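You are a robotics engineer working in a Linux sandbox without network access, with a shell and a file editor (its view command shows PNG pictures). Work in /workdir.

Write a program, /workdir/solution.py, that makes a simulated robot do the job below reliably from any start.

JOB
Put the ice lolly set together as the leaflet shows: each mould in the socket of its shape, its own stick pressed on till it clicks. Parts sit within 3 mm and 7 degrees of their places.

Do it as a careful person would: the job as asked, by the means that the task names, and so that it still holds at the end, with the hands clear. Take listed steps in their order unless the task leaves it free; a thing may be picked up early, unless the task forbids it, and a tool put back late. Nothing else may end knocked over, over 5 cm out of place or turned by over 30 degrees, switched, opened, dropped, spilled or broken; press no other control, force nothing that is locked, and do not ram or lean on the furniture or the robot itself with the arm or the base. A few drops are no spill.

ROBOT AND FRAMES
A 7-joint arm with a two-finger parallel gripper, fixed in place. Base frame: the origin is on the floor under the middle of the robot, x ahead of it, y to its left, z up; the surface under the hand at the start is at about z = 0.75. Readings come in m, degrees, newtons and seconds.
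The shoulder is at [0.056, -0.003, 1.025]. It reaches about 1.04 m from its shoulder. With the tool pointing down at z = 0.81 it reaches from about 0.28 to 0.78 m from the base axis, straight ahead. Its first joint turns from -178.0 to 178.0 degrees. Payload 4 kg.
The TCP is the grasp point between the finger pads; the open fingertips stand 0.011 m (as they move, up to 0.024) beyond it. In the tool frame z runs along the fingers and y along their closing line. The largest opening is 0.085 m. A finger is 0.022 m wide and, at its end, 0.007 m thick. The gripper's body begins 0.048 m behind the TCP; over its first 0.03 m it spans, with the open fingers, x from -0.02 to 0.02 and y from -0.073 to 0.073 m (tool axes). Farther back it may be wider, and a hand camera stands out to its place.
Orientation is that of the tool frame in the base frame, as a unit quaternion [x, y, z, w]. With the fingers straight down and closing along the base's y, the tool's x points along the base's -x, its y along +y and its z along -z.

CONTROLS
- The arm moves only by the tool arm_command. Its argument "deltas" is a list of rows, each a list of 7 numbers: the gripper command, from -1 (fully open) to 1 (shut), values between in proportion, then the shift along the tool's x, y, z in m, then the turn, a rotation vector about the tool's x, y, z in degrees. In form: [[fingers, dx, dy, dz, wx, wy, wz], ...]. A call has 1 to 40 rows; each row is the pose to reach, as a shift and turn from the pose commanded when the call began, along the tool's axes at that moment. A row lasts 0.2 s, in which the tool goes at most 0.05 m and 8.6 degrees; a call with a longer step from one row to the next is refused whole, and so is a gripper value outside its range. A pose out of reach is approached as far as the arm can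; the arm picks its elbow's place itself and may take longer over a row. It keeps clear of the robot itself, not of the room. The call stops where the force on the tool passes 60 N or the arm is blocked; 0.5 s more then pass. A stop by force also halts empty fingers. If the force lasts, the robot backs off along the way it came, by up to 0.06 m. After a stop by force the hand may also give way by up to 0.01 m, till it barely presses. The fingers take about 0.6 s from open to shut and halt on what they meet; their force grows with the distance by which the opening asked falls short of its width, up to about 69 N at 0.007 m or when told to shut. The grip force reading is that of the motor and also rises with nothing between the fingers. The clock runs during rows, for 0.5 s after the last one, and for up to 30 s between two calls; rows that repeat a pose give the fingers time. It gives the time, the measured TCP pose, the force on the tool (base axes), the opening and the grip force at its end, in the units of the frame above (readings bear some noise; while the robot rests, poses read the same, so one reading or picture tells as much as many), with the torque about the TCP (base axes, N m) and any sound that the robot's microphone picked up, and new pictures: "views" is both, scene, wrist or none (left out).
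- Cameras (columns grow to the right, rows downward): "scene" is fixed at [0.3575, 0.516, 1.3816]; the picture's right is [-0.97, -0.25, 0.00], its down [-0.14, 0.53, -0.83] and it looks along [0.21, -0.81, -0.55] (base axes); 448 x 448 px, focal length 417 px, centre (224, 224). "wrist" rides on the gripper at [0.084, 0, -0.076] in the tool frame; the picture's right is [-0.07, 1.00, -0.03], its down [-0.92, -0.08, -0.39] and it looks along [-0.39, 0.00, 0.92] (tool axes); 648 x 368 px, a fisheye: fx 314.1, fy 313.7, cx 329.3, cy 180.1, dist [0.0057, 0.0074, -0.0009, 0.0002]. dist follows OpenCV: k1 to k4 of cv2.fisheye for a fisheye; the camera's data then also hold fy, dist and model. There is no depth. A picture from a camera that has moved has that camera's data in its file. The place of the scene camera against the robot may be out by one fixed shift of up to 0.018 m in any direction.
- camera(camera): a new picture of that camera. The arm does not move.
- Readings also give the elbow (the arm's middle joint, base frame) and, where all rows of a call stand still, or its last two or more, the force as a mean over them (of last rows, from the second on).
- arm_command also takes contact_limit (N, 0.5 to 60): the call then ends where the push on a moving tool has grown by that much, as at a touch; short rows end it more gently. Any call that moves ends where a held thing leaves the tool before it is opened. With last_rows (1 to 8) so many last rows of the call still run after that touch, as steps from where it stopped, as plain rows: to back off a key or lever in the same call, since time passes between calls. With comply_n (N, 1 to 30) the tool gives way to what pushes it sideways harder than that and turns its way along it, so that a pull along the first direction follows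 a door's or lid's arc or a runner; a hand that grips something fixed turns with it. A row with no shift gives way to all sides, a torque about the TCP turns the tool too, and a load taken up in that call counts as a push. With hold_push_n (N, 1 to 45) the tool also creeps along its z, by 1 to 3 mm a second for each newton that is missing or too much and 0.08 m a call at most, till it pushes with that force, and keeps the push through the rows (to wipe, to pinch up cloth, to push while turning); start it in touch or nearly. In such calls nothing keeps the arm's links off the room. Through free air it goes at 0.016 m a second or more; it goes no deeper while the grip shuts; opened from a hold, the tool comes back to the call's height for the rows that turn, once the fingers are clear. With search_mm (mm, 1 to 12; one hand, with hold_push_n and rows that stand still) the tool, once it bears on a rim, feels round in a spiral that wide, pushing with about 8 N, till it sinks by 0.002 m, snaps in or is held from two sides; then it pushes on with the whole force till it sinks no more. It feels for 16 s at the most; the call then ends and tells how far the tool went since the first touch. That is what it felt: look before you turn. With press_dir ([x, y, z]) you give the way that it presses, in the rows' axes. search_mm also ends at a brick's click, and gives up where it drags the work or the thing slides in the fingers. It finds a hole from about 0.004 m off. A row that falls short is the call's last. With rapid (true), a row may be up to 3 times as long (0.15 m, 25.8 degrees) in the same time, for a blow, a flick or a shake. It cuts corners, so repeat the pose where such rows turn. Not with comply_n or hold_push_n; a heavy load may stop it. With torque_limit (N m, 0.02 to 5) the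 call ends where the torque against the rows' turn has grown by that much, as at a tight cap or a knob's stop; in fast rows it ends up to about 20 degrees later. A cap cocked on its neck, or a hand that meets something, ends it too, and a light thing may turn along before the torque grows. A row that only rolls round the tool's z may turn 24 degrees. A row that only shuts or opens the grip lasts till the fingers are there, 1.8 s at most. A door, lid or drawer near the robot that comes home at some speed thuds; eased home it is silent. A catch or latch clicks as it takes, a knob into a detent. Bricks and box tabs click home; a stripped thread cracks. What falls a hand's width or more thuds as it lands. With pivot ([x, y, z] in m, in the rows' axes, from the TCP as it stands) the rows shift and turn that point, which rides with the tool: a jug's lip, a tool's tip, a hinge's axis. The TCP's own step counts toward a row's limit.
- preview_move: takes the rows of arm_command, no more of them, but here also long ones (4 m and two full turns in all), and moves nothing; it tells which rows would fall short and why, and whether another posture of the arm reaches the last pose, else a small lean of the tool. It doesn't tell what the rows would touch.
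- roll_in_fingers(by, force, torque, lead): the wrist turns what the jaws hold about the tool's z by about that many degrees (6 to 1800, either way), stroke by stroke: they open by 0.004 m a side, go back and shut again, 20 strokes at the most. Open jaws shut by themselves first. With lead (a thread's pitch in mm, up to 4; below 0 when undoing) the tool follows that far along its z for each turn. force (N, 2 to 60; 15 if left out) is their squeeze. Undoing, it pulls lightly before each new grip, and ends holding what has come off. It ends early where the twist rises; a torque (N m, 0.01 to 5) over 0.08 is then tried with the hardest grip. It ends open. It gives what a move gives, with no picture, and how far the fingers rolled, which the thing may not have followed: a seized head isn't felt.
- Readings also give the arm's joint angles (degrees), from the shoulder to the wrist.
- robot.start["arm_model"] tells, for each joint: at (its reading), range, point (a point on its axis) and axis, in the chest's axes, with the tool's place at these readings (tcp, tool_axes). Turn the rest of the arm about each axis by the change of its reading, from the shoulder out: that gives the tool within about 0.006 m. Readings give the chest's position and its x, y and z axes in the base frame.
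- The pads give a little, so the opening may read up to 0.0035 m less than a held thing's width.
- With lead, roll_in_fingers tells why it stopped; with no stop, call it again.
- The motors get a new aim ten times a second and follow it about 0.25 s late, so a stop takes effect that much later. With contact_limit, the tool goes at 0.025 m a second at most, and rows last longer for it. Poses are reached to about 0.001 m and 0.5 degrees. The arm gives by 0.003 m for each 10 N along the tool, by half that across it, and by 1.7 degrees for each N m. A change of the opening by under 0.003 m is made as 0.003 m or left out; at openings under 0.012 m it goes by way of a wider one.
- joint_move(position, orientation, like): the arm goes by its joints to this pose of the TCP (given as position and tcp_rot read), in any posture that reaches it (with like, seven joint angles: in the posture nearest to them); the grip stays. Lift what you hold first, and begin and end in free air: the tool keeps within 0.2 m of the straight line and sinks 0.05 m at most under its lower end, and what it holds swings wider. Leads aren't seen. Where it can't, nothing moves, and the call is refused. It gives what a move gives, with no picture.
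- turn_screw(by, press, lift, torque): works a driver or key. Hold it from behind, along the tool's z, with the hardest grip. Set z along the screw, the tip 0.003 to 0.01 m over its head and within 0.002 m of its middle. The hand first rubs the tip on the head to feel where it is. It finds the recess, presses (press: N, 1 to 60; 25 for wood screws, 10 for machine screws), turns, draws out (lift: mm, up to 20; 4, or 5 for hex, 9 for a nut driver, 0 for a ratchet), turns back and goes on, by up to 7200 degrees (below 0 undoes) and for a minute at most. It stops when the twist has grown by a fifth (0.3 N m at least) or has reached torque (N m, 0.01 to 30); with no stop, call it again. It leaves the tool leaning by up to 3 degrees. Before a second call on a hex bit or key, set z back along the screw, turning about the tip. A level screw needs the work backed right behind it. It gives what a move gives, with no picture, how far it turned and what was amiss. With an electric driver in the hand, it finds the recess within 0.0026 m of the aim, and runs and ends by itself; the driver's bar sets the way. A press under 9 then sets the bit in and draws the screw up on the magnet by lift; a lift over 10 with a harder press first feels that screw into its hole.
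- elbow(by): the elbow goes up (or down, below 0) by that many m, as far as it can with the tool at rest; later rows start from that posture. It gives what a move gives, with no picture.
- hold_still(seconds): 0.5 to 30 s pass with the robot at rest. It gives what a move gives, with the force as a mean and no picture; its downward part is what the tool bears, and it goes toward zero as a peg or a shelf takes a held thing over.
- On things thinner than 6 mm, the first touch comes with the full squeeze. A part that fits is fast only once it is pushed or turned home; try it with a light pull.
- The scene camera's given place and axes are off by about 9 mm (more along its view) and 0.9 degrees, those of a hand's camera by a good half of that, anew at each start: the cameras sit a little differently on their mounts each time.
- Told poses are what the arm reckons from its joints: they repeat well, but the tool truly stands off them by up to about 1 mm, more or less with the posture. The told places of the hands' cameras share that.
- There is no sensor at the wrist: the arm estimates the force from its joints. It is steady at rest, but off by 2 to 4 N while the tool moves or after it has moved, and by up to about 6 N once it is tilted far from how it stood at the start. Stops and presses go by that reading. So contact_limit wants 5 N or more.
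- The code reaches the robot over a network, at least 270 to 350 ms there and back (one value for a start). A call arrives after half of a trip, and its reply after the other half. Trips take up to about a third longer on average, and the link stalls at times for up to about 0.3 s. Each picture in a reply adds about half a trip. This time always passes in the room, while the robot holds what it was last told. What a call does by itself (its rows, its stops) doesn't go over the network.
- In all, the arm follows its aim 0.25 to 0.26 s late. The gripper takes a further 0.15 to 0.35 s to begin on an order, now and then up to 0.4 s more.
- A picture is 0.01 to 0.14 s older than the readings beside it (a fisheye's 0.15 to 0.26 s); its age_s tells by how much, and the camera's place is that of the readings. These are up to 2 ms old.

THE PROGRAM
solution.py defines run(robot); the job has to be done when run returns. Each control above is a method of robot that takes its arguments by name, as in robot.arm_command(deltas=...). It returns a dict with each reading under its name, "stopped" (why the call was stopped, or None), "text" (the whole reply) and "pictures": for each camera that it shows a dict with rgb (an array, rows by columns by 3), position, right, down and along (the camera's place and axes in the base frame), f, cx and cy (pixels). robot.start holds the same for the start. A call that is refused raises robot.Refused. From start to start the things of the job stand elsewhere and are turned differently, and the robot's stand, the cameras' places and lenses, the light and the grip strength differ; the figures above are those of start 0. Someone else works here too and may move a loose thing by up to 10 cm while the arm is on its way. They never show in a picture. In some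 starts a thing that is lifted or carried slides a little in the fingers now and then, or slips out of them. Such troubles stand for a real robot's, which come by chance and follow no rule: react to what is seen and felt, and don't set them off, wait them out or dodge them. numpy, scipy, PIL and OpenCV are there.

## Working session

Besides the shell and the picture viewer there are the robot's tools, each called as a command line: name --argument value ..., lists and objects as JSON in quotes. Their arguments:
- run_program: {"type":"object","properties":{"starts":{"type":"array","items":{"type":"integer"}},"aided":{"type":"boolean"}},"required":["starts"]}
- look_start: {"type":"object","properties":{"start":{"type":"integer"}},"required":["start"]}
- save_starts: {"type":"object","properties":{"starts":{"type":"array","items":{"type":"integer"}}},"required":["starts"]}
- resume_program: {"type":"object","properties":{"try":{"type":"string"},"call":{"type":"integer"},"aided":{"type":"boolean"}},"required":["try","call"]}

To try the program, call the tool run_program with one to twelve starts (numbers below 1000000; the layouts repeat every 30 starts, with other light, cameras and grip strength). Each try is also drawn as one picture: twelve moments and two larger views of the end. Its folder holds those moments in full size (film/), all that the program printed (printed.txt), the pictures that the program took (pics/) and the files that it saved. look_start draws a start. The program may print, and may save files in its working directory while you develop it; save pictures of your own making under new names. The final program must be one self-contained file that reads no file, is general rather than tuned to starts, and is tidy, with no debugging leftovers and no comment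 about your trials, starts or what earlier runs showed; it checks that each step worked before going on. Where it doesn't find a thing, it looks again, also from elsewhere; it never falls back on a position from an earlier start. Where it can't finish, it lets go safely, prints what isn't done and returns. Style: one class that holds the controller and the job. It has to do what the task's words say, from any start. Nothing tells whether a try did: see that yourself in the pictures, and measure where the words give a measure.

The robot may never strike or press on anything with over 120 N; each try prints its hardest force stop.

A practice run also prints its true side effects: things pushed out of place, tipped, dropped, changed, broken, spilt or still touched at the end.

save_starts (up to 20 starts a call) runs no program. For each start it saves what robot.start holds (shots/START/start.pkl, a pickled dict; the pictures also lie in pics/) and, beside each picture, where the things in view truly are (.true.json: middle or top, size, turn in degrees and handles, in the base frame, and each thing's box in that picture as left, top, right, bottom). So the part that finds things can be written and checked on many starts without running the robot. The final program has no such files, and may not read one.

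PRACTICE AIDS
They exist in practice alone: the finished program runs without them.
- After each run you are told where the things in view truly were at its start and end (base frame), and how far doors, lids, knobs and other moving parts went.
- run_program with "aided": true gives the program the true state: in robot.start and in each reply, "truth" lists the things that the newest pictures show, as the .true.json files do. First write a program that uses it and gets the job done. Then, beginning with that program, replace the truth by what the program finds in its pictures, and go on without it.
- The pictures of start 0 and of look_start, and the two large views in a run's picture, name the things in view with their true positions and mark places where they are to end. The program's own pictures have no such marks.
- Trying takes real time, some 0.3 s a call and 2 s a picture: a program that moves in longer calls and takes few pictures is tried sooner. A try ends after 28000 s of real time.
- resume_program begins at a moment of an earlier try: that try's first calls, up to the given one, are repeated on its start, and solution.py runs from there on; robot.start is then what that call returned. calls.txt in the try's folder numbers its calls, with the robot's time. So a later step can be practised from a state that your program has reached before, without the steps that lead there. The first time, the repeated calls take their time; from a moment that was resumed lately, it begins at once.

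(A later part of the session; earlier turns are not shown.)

```bash
cd /workdir && wc -l src/*.py
```

```text
  192 src/a_model.py
  433 src/b_vision.py
   56 src/c_plan.py
  186 src/d_ctrl.py
  155 src/e_look.py
  249 src/f_job.py
 1271 total
```

```bash
cd /workdir && cat src/a_model.py src/b_vision.py
```

```text
"""Puts the ice lolly set together: five moulds into the stand, then a stick on each.

Lengths are in millimetres and angles in degrees, except at the robot's interface.
A pose is a 4 x 4 matrix. A part's frame lies in the middle of its top, with z up
along its axis; the stand's frame lies in the middle of its top face.
"""
from collections import Counter
from contextlib import suppress
from functools import lru_cache
from itertools import permutations, product, repeat
from types import SimpleNamespace

import cv2
import numpy as np
from numpy.linalg import inv, norm
from scipy.spatial import cKDTree
from scipy.spatial.transform import Rotation

# The set at its nominal size; its real size is measured on the stand.
# half: from the axis to a mould's faces at the rim; corner: the radius between them.
SHAPES = {
    "hexagon": SimpleNamespace(faces=6, folds=6, half=(17, 17), corner=4, socket=(64, 29), hues=(195, 245)),
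    "flat": SimpleNamespace(faces=4, folds=2, half=(13, 23), corner=6, socket=(0, 29), hues=(4, 38)),
    "square": SimpleNamespace(faces=4, folds=4, half=(16, 16), corner=4, socket=(-64, 29), hues=(90, 155)),
    "triangle": SimpleNamespace(faces=3, folds=3, half=(14.5, 14.5), corner=8, socket=(36, -33), hues=(27, 65)),
    "round": SimpleNamespace(faces=8, folds=24, half=(18, 18), corner=17.99, socket=(-36, -30), hues=(-35, 15)),
}
# The leaflet's steps: the row of three moulds, the row of two, then their sticks likewise.
ORDER = list(product(("mould", "stick"), SHAPES))
LENGTH = {"mould": 85, "stick": 96}
MIDDLE = {"mould": 40, "stick": 34}  # depth of the middle of a part's bulk under its top
BARE = {"mould": 70, "stick": 46}  # how much of a part shows above its holder
SEATED_BARE = {"mould": 53, "stick": 42}  # and how much above its seat
ENTRY = {"mould": 31, "stick": 22}  # the last of its way, on which it may touch
STAND_SIZE = (192, 120, 34)
SOCKET_DEPTH = 29
KNOB_RADIUS = 8
STICK_RISE = 44  # from a mould's rim to the top of its seated stick
BOARD_HEIGHT = 21
TUBE_HEIGHT = 73
TALLEST = 136  # from the table to the top of a seated stick

ATTEMPTS = 5
REGRIP_COST = 15  # what it counts in planning to set a fallen part down and take it anew
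OPEN = 85
PAD_MIDDLE = 12  # from the TCP to where the pads take hold
GRIP_DEPTH = {"mould": 9, "stick": 12}  # from a part's top to where it is held
SQUEEZE = {"mould": 7, "stick": 10}  # how far the fingers are told to close beyond its width
PRESSES = {"mould": (7,), "stick": (12, 25, 45)}  # in newtons, tried in turn till a part is home
GIVE = 0.3  # how far the arm yields to a newton along the tool

UP = np.array([0.0, 0.0, 1.0])
LEVEL = np.array([1.0, 1.0, 0.0])


# ---------------------------------------------------------------- geometry

def frame(shift=(0, 0, 0), turn=(0, 0, 0)):
    pose = np.eye(4)
    pose[:3, :3] = cv2.Rodrigues(np.radians(np.asarray(turn, float)))[0]
    pose[:3, 3] = shift
    return pose


def spin(angle):
    return frame(turn=(0, 0, angle))


def carry(pose, points):
    return np.asarray(points) @ pose[:3, :3].T + pose[:3, 3]


def unit(vector):
    return vector / (norm(vector, axis=-1, keepdims=True) + 1e-12)


def angle_between(a, b):
    return np.degrees(np.arccos(np.clip(unit(a) @ unit(b), -1, 1)))


def turn_of(pose):
    return Rotation.from_matrix(pose[:3, :3]).as_rotvec(degrees=True)


def rigid(pose):
    return frame(pose[:3, 3], turn_of(pose))


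def tilt_of(pose):
    return angle_between(pose[:3, 2], UP)


def nudged(pose, step):
    """The pose shifted, and turned about its own origin, along the base's axes."""
    moved = frame(turn=step[3:6]) @ pose
    moved[:3, 3] = pose[:3, 3] + step[:3]
    return moved


def ring(shape, grow, z):
    """A mould's rim outline, grown by so much all round, anticlockwise at height z."""
    form = SHAPES[shape]
    corners = []
    for face in range(form.faces):
        turns = np.radians(-90 + 360 / form.faces * np.linspace(face, face + 1, 6))
        outward = np.c_[np.cos(turns), np.sin(turns)]
        reach = np.array([form.half[face % 2], form.half[(face + 1) % 2]]) - form.corner
        corners.append(np.linalg.solve(outward[[0, -1]], reach) + max(form.corner + grow, 0.05) * outward)
    flat = np.vstack(corners)
    return np.c_[flat, np.full(len(flat), float(z))]


def circle(radius, z):
    turns = np.linspace(0, 2 * np.pi, 24, endpoint=False)
    return np.c_[radius * np.cos(turns), radius * np.sin(turns), np.full(24, float(z))]


@lru_cache(maxsize=None)
def nominal_solids(kind, shape):
    """A part as a union of convex solids, each given by its corner points."""
    if kind == "mould":
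        stacks = [[ring(shape, -4 * t, -LENGTH[kind] * t) for t in np.linspace(0, 1, 4)]]
    else:
        stacks = [
            [ring(shape, 4.1, -35.2), ring(shape, 4.1, -41.2)],
            [ring(shape, -2, -41), ring(shape, -2, -48)],
            [circle(7.6, 0), circle(7.9, -4), circle(6.7, -11.2)],
            [circle(6.7, -11.2), circle(6.3, -40)],
            [circle(2.5, -45), circle(2.5, -91), circle(1.3, -LENGTH[kind])],
        ]
    return [np.vstack(stack) for stack in stacks]


def solids_of(part, pose):
    return [carry(pose, solid * part.scale) for solid in nominal_solids(part.kind, part.shape)]


def middle_of(part):
    return carry(part.pose, -UP * MIDDLE[part.kind] * part.scale)


def socket_mouth(shape):
    return ring(shape, -2, 0) + [*SHAPES[shape].socket, 0]


def seat_of(part, stand):
    """Where the part belongs: a mould in its socket, a stick on top of that."""
    height = LENGTH["mould"] - SOCKET_DEPTH + STICK_RISE * (part.kind == "stick")
    return stand.pose @ frame(np.array([*SHAPES[part.shape].socket, height]) * stand.scale)


def turned(poses, count):
    """The poses, each in so many ways round its own axis."""
    return [pose @ spin(360 * index / count) for pose in poses for index in range(count)]


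def has_fallen(part):
    return tilt_of(part.pose) > 20


def is_home(part, stand):
    """Whether the part's pose is that of its seat, as nearly as pictures can tell."""
    off = inv(seat_of(part, stand)) @ part.pose
    fold = 360 / SHAPES[part.shape].folds
    twist = (turn_of(off)[2] + fold / 2) % fold - fold / 2
    return norm(off[:2, 3]) < 4 and off[2, 3] < 3 and abs(twist) < 10 and tilt_of(off) < 7


def finger_reach(opening):
    """How far the fingertips stand beyond the TCP: they swing forward as they close."""
    return 24 - 13 * (max(opening - 12, 0) / 73) ** 2


def hand_boxes(opening):
    """The hand as boxes (low corner, high corner) in the tool frame, the fingers' six first."""
    gap, tip = opening / 2, finger_reach(opening)
    finger = np.array([
        [[-11, gap, tip - 38], [11, gap + 7, tip]],
        [[-9, gap + 7, tip - 40], [9, gap + 14, tip - 5]],
        [[-20, gap - 1, tip - 90], [20, gap + 31, tip - 36]],
    ])
    body = np.array([
        [[-20, -45, -90], [20, 45, -48]],
        [[-10, -60, -80], [10, 60, -55]],
        [[-45, -45, -340], [45, 45, -78]],
        [[-60, -22, -145], [-35, 22, -85]],
        [[35, -22, -125], [108, 22, -68]],
        [[35, -48, -185], [78, 48, -135]],
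    ])
    return np.concatenate([finger, np.sort(finger * [1, -1, 1], axis=1), body])


# ---------------------------------------------------------------- pictures

def make_view(picture, tool, opening, mount):
    """A picture of the hand camera, white-balanced, with what is needed to measure in it."""
    told = frame(np.asarray(picture["position"]) * 1000)
    told[:3, :3] = Rotation.from_matrix(np.c_[picture["right"], picture["down"], picture["along"]]).as_matrix()
    rgb = picture["rgb"].astype(np.float32)
    some = rgb[::4, ::4].reshape(-1, 3)
    some = some[(some.min(1) > 35) & (some.min(1) > 0.62 * some.max(1))]
    if len(some):
        rgb /= np.median(some / some.mean(1, keepdims=True), axis=0)
    hue, saturation, value = cv2.split(cv2.cvtColor(cv2.GaussianBlur(rgb, (0, 0), 0.8) / 255, cv2.COLOR_RGB2HSV))
    view = SimpleNamespace(
        told=told, tool=tool, opening=opening, rgb=rgb, hue=(hue + 60) % 360 - 60,
        saturation=saturation * np.clip(value / 0.12, 0, 1),
        grey=cv2.GaussianBlur(rgb.mean(2), (0, 0), 0.7), dist=np.asarray(picture["dist"]),
        focal=np.array([picture["f"], picture["fy"]]), centre=np.array([picture["cx"], picture["cy"]]) - 0.5)
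    set_mount(view, mount)
    return view


def set_mount(view, mount):
    """Corrects the camera's told pose, and marks the pixels that lens rim and fingers leave free."""
    view.pose = view.told @ mount
    view.eye = inv(view.pose)
    rows, columns = np.indices(view.grey.shape)
    off_centre = np.hypot(columns - view.centre[0], rows - view.centre[1])
    view.free = np.uint8((view.grey > 8) | (off_centre < 0.45 * view.grey.shape[1]))
    view.free = cv2.erode(view.free, np.ones((9, 9)), borderValue=0)
    for low, high in hand_boxes(view.opening)[:6]:
        lattice = list(product(*np.linspace(low - 1.5, high + 1.5, 4).T))
        paint(view.free, project(view, carry(view.tool, lattice)), 0)


def distorted(view, off_axis):
    square = off_axis ** 2
    k1, k2, k3, k4 = view.dist
    return 1 + square * (k1 + square * (k2 + square * (k3 + square * k4)))


def project(view, points, eye=None):
    local = carry(view.eye if eye is None else eye, points)
    radius = np.hypot(local[..., 0], local[..., 1]) + 1e-9
    off_axis = np.arctan2(radius, local[..., 2])
    return local[..., :2] * (off_axis * distorted(view, off_axis) / radius)[..., None] * view.focal + view.centre


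def rays(view, pixels):
    flat = (pixels - view.centre) / view.focal
    off_axis = radius = norm(flat, axis=-1, keepdims=True)
    for _ in range(4):
        off_axis = radius / distorted(view, off_axis)
    return np.concatenate([unit(flat) * np.sin(off_axis), np.cos(off_axis)], -1) @ view.pose[:3, :3].T


def at_height(view, directions, z):
    return view.pose[:3, 3] + directions * (z - view.pose[2, 3]) / np.minimum(directions[..., 2:], -0.05)


def sample(image, pixels):
    pixels = np.float32(pixels)
    return cv2.remap(image, pixels[..., 0], pixels[..., 1], cv2.INTER_LINEAR)


def paint(mask, pixels, value):
    hull = cv2.convexHull(np.int32(np.round(np.clip(pixels, -2000, 2000) * 16)))
    cv2.fillConvexPoly(mask, hull, value, shift=4)


def views_of(views, point, radius, count):
    """The nearest views that show all of a level disc about the point."""
    rim = np.vstack([circle(radius, 0), circle(radius / 2, 0)]) + point
    whole = [view for view in views if sample(view.free, project(view, rim)[None]).all()]
    return sorted(whole, key=lambda view: norm(view.pose[:3, 3] - point))[:count]


def solve(misfit, step, spread, softness):
    """Robust Gauss-Newton on pixel misfits, with a prior of the given spread about a zero step."""
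    for _ in range(2):
        now = misfit(step)
        slope = np.stack([(misfit(step + probe * 1e-3) - now) * 1e3 for probe in np.diag(spread)], 1)
        weighted = slope.T / (1 + (now / softness) ** 2)
        step = step - spread * np.linalg.solve(weighted @ slope + np.eye(len(step)), weighted @ now + step / spread)
    return step


def along_loop(loop, spacing):
    """Evenly spaced points on a closed line, and its direction at each."""
    sides = np.roll(loop, -1, 0) - loop
    ends = np.r_[0, np.cumsum(norm(sides, axis=1))]
    at = np.arange(0, ends[-1], spacing)
    side = np.searchsorted(ends, at, "right") - 1
    heading = unit(sides[side])
    return loop[side] + heading * (at - ends[side])[:, None], heading


def with_normals(view, points, heading):
    pixels = project(view, points)
    ahead = unit(project(view, points + 0.1 * heading) - pixels)
    return pixels, np.c_[ahead[:, 1], -ahead[:, 0]]


def across(image, pixels, normals, offsets):
    return sample(image, pixels[:, None] + normals[:, None] * offsets[..., None])


# ---------------------------------------------------------------- the stand

def spot_stand(view, z, filled=()):
    """The stand's rough pose and scale from its pattern of sockets; the given points may be filled ones."""
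    cell, size = 2.0, 400
    corner = view.pose[:2, 3] - cell * size / 2
    plane = np.dstack([np.moveaxis(np.indices((size, size)), 0, -1) * cell + corner, np.full((size, size), z)])
    white = sample(view.rgb.min(2) * view.free, project(view, plane))
    around = cv2.morphologyEx(white, cv2.MORPH_CLOSE, cv2.getStructuringElement(cv2.MORPH_ELLIPSE, (25, 25)))
    holes = cv2.morphologyEx(np.uint8(white < 0.72 * around), cv2.MORPH_OPEN, np.ones((3, 3)))
    _, _, stats, middles = cv2.connectedComponentsWithStats(holes)
    area = stats[:, 4] * cell ** 2
    empty = middles[(area > 300) & (area < 1500)][:, ::-1] * cell + corner
    marks = np.array([complex(*point[:2]) for point in (*empty, *filled)])
    pattern = np.array([complex(*form.socket) for form in SHAPES.values()])
    best, least = None, 22.0
    for (one, other), (first, second) in product(permutations(marks, 2), (pattern[[0, 2]], pattern[[3, 4]])):
        factor = (other - one) / (second - first)
        if 0.8 < abs(factor) < 1.25:
            origin = one - factor * first
            miss = np.minimum(abs(origin + factor * pattern[:, None] - marks).min(1), 12).sum()
            if miss < least:
                pose = frame((origin.real, origin.imag, z), (0, 0, np.angle(factor, deg=True)))
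                best, least = SimpleNamespace(pose=pose, scale=abs(factor), miss=miss), miss
    return best


def fit_stand(stand, views, sockets, spread, reaches, parts=()):
    """Fits the mouths of the named sockets to the pictures.

    The spread covers the stand's pose (6), its scale (1) and the camera's mount (6).
    Gives the new stand, the change of the mount and the share of the outline that fits.
    """
    loops = [along_loop(socket_mouth(shape), 2.0) for shape in sockets]
    model, heading = (np.vstack(column) for column in zip(*loops))
    masks = [uncovered(view, parts) for view in views]
    step, edges = np.zeros(13), []

    def pixels_of(step, view, points):
        world = carry(nudged(stand.pose, step), points * (stand.scale + step[6]))
        return project(view, world, inv(view.pose @ frame(step[7:10], step[10:])))

    def misfit(step):
        return np.concatenate([((pixels_of(step, view, points) - found) * normals).sum(1)
                               for view, points, found, normals in edges])

    for reach in reaches:
        edges, shown = [], 0
        for view, mask in zip(views, masks):
            pixels = pixels_of(step, view, model)
            ahead = unit(pixels_of(step, view, model + 0.1 * heading) - pixels)
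            normals = np.c_[-ahead[:, 1], ahead[:, 0]]
            offsets = np.arange(-reach - 1, reach + 1.01, 0.25)
            profile = across(view.grey, pixels, normals, offsets)
            rise, offsets = profile[:, 4:] - profile[:, :-4], offsets[2:-2]
            peak = np.clip(rise - rise.max(1, keepdims=True) / 2, 0, None)
            peak *= abs(offsets - offsets[rise.argmax(1), None]) < 2
            found = pixels + normals * (peak @ offsets / (peak.sum(1) + 1e-9))[:, None]
            seen = sample(mask, pixels[None])[0] > 0
            good = seen & (rise.max(1) > 4)
            shown += seen.sum()
            edges.append((view, model[good], found[good], normals[good]))
        step = solve(misfit, step, np.array(spread) + 1e-6, max(0.5, reach / 4))
    fitted = SimpleNamespace(pose=nudged(stand.pose, step), scale=stand.scale + step[6])
    return fitted, frame(step[7:10], step[10:]), (abs(misfit(step)) < 1.5).sum() / max(shown, 30)


# ---------------------------------------------------------------- moulds and sticks

def uncovered(view, parts):
    """The pixels that neither the hand nor the given parts cover."""
    mask = np.ones_like(view.free)
    for part in parts:
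        if carry(view.eye, middle_of(part))[2] > 30:
            for solid in solids_of(part, part.pose):
                paint(mask, project(view, solid), 0)
    return cv2.erode(mask, np.ones((7, 7))) & view.free


def likeness(view, part):
    """How much each pixel has the part's colour, from 0 to 1."""
    slack = 13 if part.hue < 75 else 28
    return np.float32(np.clip((view.saturation - 0.42 * part.saturation ** 2) / 0.08, 0, 1)
                      * np.clip(3 - 3 * abs(view.hue - part.hue) / slack, 0, 1))


def silhouette(view, solids):
    """Points on the outline of a union of convex solids, with the outline's direction."""
    eye = view.pose[:3, 3]
    sight = solids[0].mean(0) - eye
    right = unit(np.cross(view.pose[:3, 1], sight))
    axes = np.c_[right, np.cross(unit(sight), right), unit(sight)]

    def flatten(points):
        local = (points - eye) @ axes
        return local[:, :2] / local[:, 2:] * norm(sight)

    hulls = [solid[cv2.convexHull(np.float32(flatten(solid)), returnPoints=False)[:, 0]] for solid in solids]
    loops = [along_loop(hull, 2.2 * norm(sight) / view.focal[0]) for hull in hulls]
    points, heading = (np.vstack(column) for column in zip(*loops))
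    flat, outer = flatten(points), np.ones(len(points), bool)
    for corners in map(flatten, hulls):
        outward = unit(np.roll(corners, -1, 0) - corners)[:, ::-1] * [1, -1]
        outer &= (flat @ outward.T - (corners * outward).sum(1)).max(1) > -0.02
    outer &= norm(np.cross(heading, unit(points - eye)), axis=1) > 0.12
    return points[outer], heading[outer]


def colour_edges(view, alike, pixels, normals, reach):
    """Where the part's colour ends along each normal, and whether it does end there."""
    offsets = np.arange(-reach - 2, reach + 2.01, 0.5)
    total = np.cumsum(across(alike, pixels, normals, offsets), 1)
    fall, offsets = (2 * total[:, 4:-4] - total[:, :-8] - total[:, 8:]) / 4, offsets[4:-4] + 0.25
    best = (np.minimum(fall, 0.9) - 0.2 * abs(offsets) / reach).argmax(1)
    found = offsets[best]
    for _ in range(2):
        tint = across(view.rgb, pixels, normals, found[:, None] + np.arange(-3, 3.01, 0.5))
        tint = tint - tint.mean(2, keepdims=True)
        tint -= tint[:, -2:].mean(1, keepdims=True)
        inside = tint[:, :2].mean(1, keepdims=True)
        share = (tint * inside).sum(2) / ((inside ** 2).sum(2) + 1e-6)
        found = found + np.clip((share[:, 2:-2].mean(1) - 0.5) * 4.5, -1, 1)
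    return pixels + normals * found[:, None], fall[np.arange(len(best)), best] > 0.5


def fit_part(part, pose, views, spread, reaches, others):
    """Fits the part's outline, as far down as it is bare, to the pictures.

    Gives the pose and the share of the outline in sight that fits.
    """
    sights = []
    for view in views:
        distance = norm(carry(pose, -UP * MIDDLE[part.kind]) - view.pose[:3, 3])
        hiding = [other for other in others
                  if other.shape == part.shape or norm(middle_of(other) - view.pose[:3, 3]) < distance]
        sights.append((view, likeness(view, part), uncovered(view, hiding)))
    step, edges = np.zeros(6), []

    def misfit(step):
        now = nudged(pose, step)
        return np.concatenate([((project(view, carry(now, points)) - found) * normals).sum(1)
                               for view, points, found, normals in edges])

    for reach in reaches:
        edges, shown, now = [], 0, nudged(pose, step)
        for view, alike, mask in sights:
            points, heading = silhouette(view, solids_of(part, now))
            pixels, normals = with_normals(view, points, heading)
            found, good = colour_edges(view, alike, pixels, normals, reach)
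            points = carry(inv(now), points)
            seen = (sample(mask, pixels[None])[0] > 0) & (points[:, 2] > -part.bare * part.scale)
            good &= seen & (sample(mask, found[None])[0] > 0)
            shown += seen.sum()
            edges.append((view, points[good], found[good], normals[good]))
        step = solve(misfit, step, np.array(spread, float), max(0.5, reach / 3))
    slack = np.concatenate([np.maximum(0.7 * view.focal[0] / norm(carry(view.eye @ now, points), axis=1), 1)
                            for view, points, _, _ in edges])
    return nudged(pose, step), (abs(misfit(step)) < slack).sum() / max(shown, 40)


def colour_patches(view, table, known):
    """The patches of one strong colour that are of a part's size."""
    change = cv2.morphologyEx(cv2.medianBlur(view.hue, 3), cv2.MORPH_GRADIENT, np.ones((3, 3)))
    even = change < np.where(view.hue < 75, 7, 25)
    mask = np.uint8((view.saturation > 0.3) & even) & uncovered(view, known)
    count, labels, stats, _ = cv2.connectedComponentsWithStats(mask, connectivity=4)
    patches = []
    for label in np.flatnonzero(stats[1:count, 4] > 60) + 1:
        inside = labels == label
        hull = cv2.moments(cv2.convexHull(cv2.findNonZero(np.uint8(inside))))
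        ray = rays(view, np.array([hull["m10"], hull["m01"]]) / max(hull["m00"], 1))
        pixel = norm(at_height(view, ray, table + 60) - view.pose[:3, 3]) / view.focal[0]
        if 350 < hull["m00"] * pixel ** 2 < 6000:
            left, top, width, height = stats[label, :4]
            near = view.grey[max(top - 8, 0):top + height + 8, max(left - 8, 0):left + width + 8]
            patches.append((*view.pose[:3, 3], *ray, np.median(view.hue[inside]),
                            np.median(view.saturation[inside]), np.median(near) / np.median(view.grey[::8, ::8])))
    return np.reshape(patches, (-1, 9))


def coloured_things(views, table, known):
    """Places where patches of one colour meet from several views, those on a dark ground first."""
    found = [colour_patches(view, table, known) for view in views]
    owner = np.repeat(np.arange(len(views)), [len(patches) for patches in found])
    eyes, sights, looks = np.split(np.vstack(found), [3, 6], axis=1)
    heights = table + np.arange(0, 125, 3.0)[:, None]
    things = []
    for eye, sight, look in zip(eyes, sights, looks):
        same = abs(looks[:, 0] - look[0]) < (6 if look[0] < 75 else 14)
        points = eye + sight * (heights - eye[2]) / sight[2]
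        votes = np.exp(-(norm(np.cross(points[:, None] - eyes[same], sights[same]), axis=2) / 8) ** 2)
        support = sum(votes[:, owner[same] == index].max(1) for index in set(owner[same]))
        best = support.argmax()
        hue, saturation, ground = np.average(looks[same], axis=0, weights=votes[best])
        things.append(SimpleNamespace(point=points[best], support=support[best], hue=hue,
                                      saturation=saturation, ground=ground))
    kept = []
    for thing in sorted(things, key=lambda thing: -thing.support):
        if thing.support > 1.6 and not any(
                norm(thing.point - other.point) < 30 and abs(thing.hue - other.hue) < 9 for other in kept):
            kept.append(thing)
    return sorted(kept, key=lambda thing: thing.ground - 0.05 * thing.support)


def likely_poses(part, point, views, turns, known):
    """The given attitudes of the part about a point, ranked by overlap with its colour there."""
    sights = []
    for view in views:
        radius = int(75 * view.focal[0] / norm(point - view.pose[:3, 3]))
        corner = project(view, point) - radius
        window = np.dstack(np.meshgrid(*[np.arange(2 * radius)] * 2)) + corner
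        mask = sample(uncovered(view, known), window)
        patch = cv2.morphologyEx(np.uint8(sample(likeness(view, part), window) > 0.5), cv2.MORPH_CLOSE, np.ones((3, 3)))
        count, labels = cv2.connectedComponents(patch & mask)
        core = labels[radius * 3 // 4:radius * 5 // 4, radius * 3 // 4:radius * 5 // 4]
        if core.any():
            patch = np.uint8(labels == np.bincount(core[core > 0]).argmax())
            sights.append((view, corner, mask, patch, cv2.findNonZero(patch)[:, 0].mean(0)))
    if len(sights) < 2:
        return []

    def drawn(pose):
        solids = solids_of(part, pose)
        for view, corner, mask, _, _ in sights:
            shape = np.zeros_like(mask)
            for solid in solids:
                paint(shape, project(view, solid) - corner, 1)
            yield shape & mask

    to_shift = np.linalg.pinv(np.vstack([(project(view, point + np.eye(3)) - project(view, point)).T
                                         for view, *_ in sights]))
    ranked = []
    for turn in turns:
        pose = frame(point) @ turn @ frame(UP * MIDDLE[part.kind] * part.scale)
        off = [sight[4] - cv2.findNonZero(shape)[:, 0].mean(0) if shape.any() else (0, 0)
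               for sight, shape in zip(sights, drawn(pose))]
        pose = frame(to_shift @ np.ravel(off)) @ pose
        overlap = [(shape & sight[3]).sum() / (shape | sight[3]).sum() for sight, shape in zip(sights, drawn(pose))]
        ranked.append((np.mean(overlap), pose))
    return sorted(ranked, key=lambda entry: -entry[0])


def attitudes(shape, upright):
    """Ways a part may stand or, if it need not be upright, lie."""
    spins = [spin(angle) for angle in np.arange(0, 360 / SHAPES[shape].folds, 15 if upright else 30)]
    if upright:
        return spins
    leans = [spin(heading) @ frame(turn=(tilt, 0, 0))
             for tilt, every in ((35, 30), (70, 15), (90, 15), (120, 20), (180, 360))
             for heading in range(0, 360, every)]
    return [lean @ turn for lean in leans for turn in spins]


def recognise(thing, wanted, stand, views, known, upright):
    """Which of the wanted parts a coloured thing is, with its pose; None if it is none of them."""
    views = views_of(views, thing.point, 30, 4)
    bare = SEATED_BARE if norm((thing.point - stand.pose[:3, 3]) * LEVEL) < 85 else BARE
    best = None
    for kind, shape in wanted:
        low, high = SHAPES[shape].hues
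        if not low < thing.hue < high:
            continue
        part = SimpleNamespace(kind=kind, shape=shape, scale=stand.scale, hue=thing.hue, saturation=thing.saturation,
                               bare=bare[kind] if upright else np.inf)
        for overlap, pose in likely_poses(part, thing.point, views, attitudes(shape, upright), known)[:2 if upright else 8]:
            if overlap > 0.55:
                pose, fit = fit_part(part, pose, views, [10] * 3 + [5 if upright else 20] * 2 + [20],
                                     (6, 4, 3, 2, 2), known)
                if fit > (best.fit if best else 0.72):
                    best = SimpleNamespace(**vars(part), pose=pose, fit=fit)
    return best


# ---------------------------------------------------------------- what else stands about

def bare_spots(views, middle):
    """Places about the middle, and level with it, where the ground looks even from all sides."""
    disc = np.vstack([circle(radius, BOARD_HEIGHT / 2) for radius in range(4, 41, 4)])
    spots = []
    for spot in np.vstack([circle(radius, 0) for radius in (130, 170, 210, 250)]) + middle:
        shades = [sample(view.grey, project(view, disc + spot)[None]) for view in views_of(views, spot, 40, 3)]
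        if shades:
            spots.append((max(np.ptp(shade) / shade.max() for shade in shades), spot))
    spots.sort(key=lambda entry: entry[0])
    return [spot for contrast, spot in spots if contrast < max(0.3, spots[0][0] + 0.03)]


def tall_things(views, table):
    """Points on whatever rises well above the table, by stereo between neighbouring views."""
    def mean(image):
        return cv2.blur(image, (9, 9))

    small = [cv2.resize(view.grey, None, fx=0.5, fy=0.5, interpolation=cv2.INTER_AREA) for view in views]
    fine = [np.log(image + 20) - cv2.GaussianBlur(np.log(image + 20), (0, 0), 2) for image in small]
    valid = [cv2.erode(view.free[::2, ::2], np.ones((9, 9))) for view in views]
    rows, columns = small[0].shape
    pixels = np.dstack(np.meshgrid(np.arange(columns), np.arange(rows))) * 2 + 0.5
    clouds = []
    for index, view in enumerate(views):
        sights = rays(view, pixels)
        coarse = cv2.resize(sights, None, fx=0.25, fy=0.25, interpolation=cv2.INTER_AREA)
        drop = view.pose[2, 3] - table
        heights = view.pose[2, 3] - 1 / np.linspace(1 / (drop + 15), 1 / (drop - 300), 56)
        near = np.argsort([norm(other.pose[:3, 3] - view.pose[:3, 3]) for other in views])[1:5]
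        power = mean(fine[index] ** 2)
        scores = []
        for z in heights:
            matches = []
            for other in near:
                where = np.float32(project(views[other], at_height(view, coarse, z)) - 0.5) / 2
                where = cv2.resize(where, (columns, rows))
                image = sample(fine[other], where)
                match = mean(image * fine[index]) / np.sqrt((mean(image ** 2) + 2e-5) * (power + 2e-5))
                matches.append(match * sample(valid[other], where))
            scores.append(np.sort(matches, axis=0)[-2:].mean(0))
        scores = np.array(scores)
        z = heights[scores.argmax(0)]
        rival = np.where(abs(np.arange(len(heights))[:, None, None] - scores.argmax(0)) > 4, scores, 0).max(0)
        sure = (scores.max(0) > np.maximum(0.65, rival + 0.15)) & (valid[index] > 0) & (z > table + 45)
        sure = cv2.erode(np.uint8(sure), np.ones((3, 3))) > 0
        clouds.append(at_height(view, sights, z[..., None])[sure & (fine[index] ** 2 > power)])
    trees = [cKDTree(cloud) for cloud in clouds if len(cloud)]
    points = np.vstack(clouds)
    witnesses = sum((tree.query(points, distance_upper_bound=8)[0] < 8 for tree in trees), np.zeros(len(points)))
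    return points[witnesses >= 2]
```

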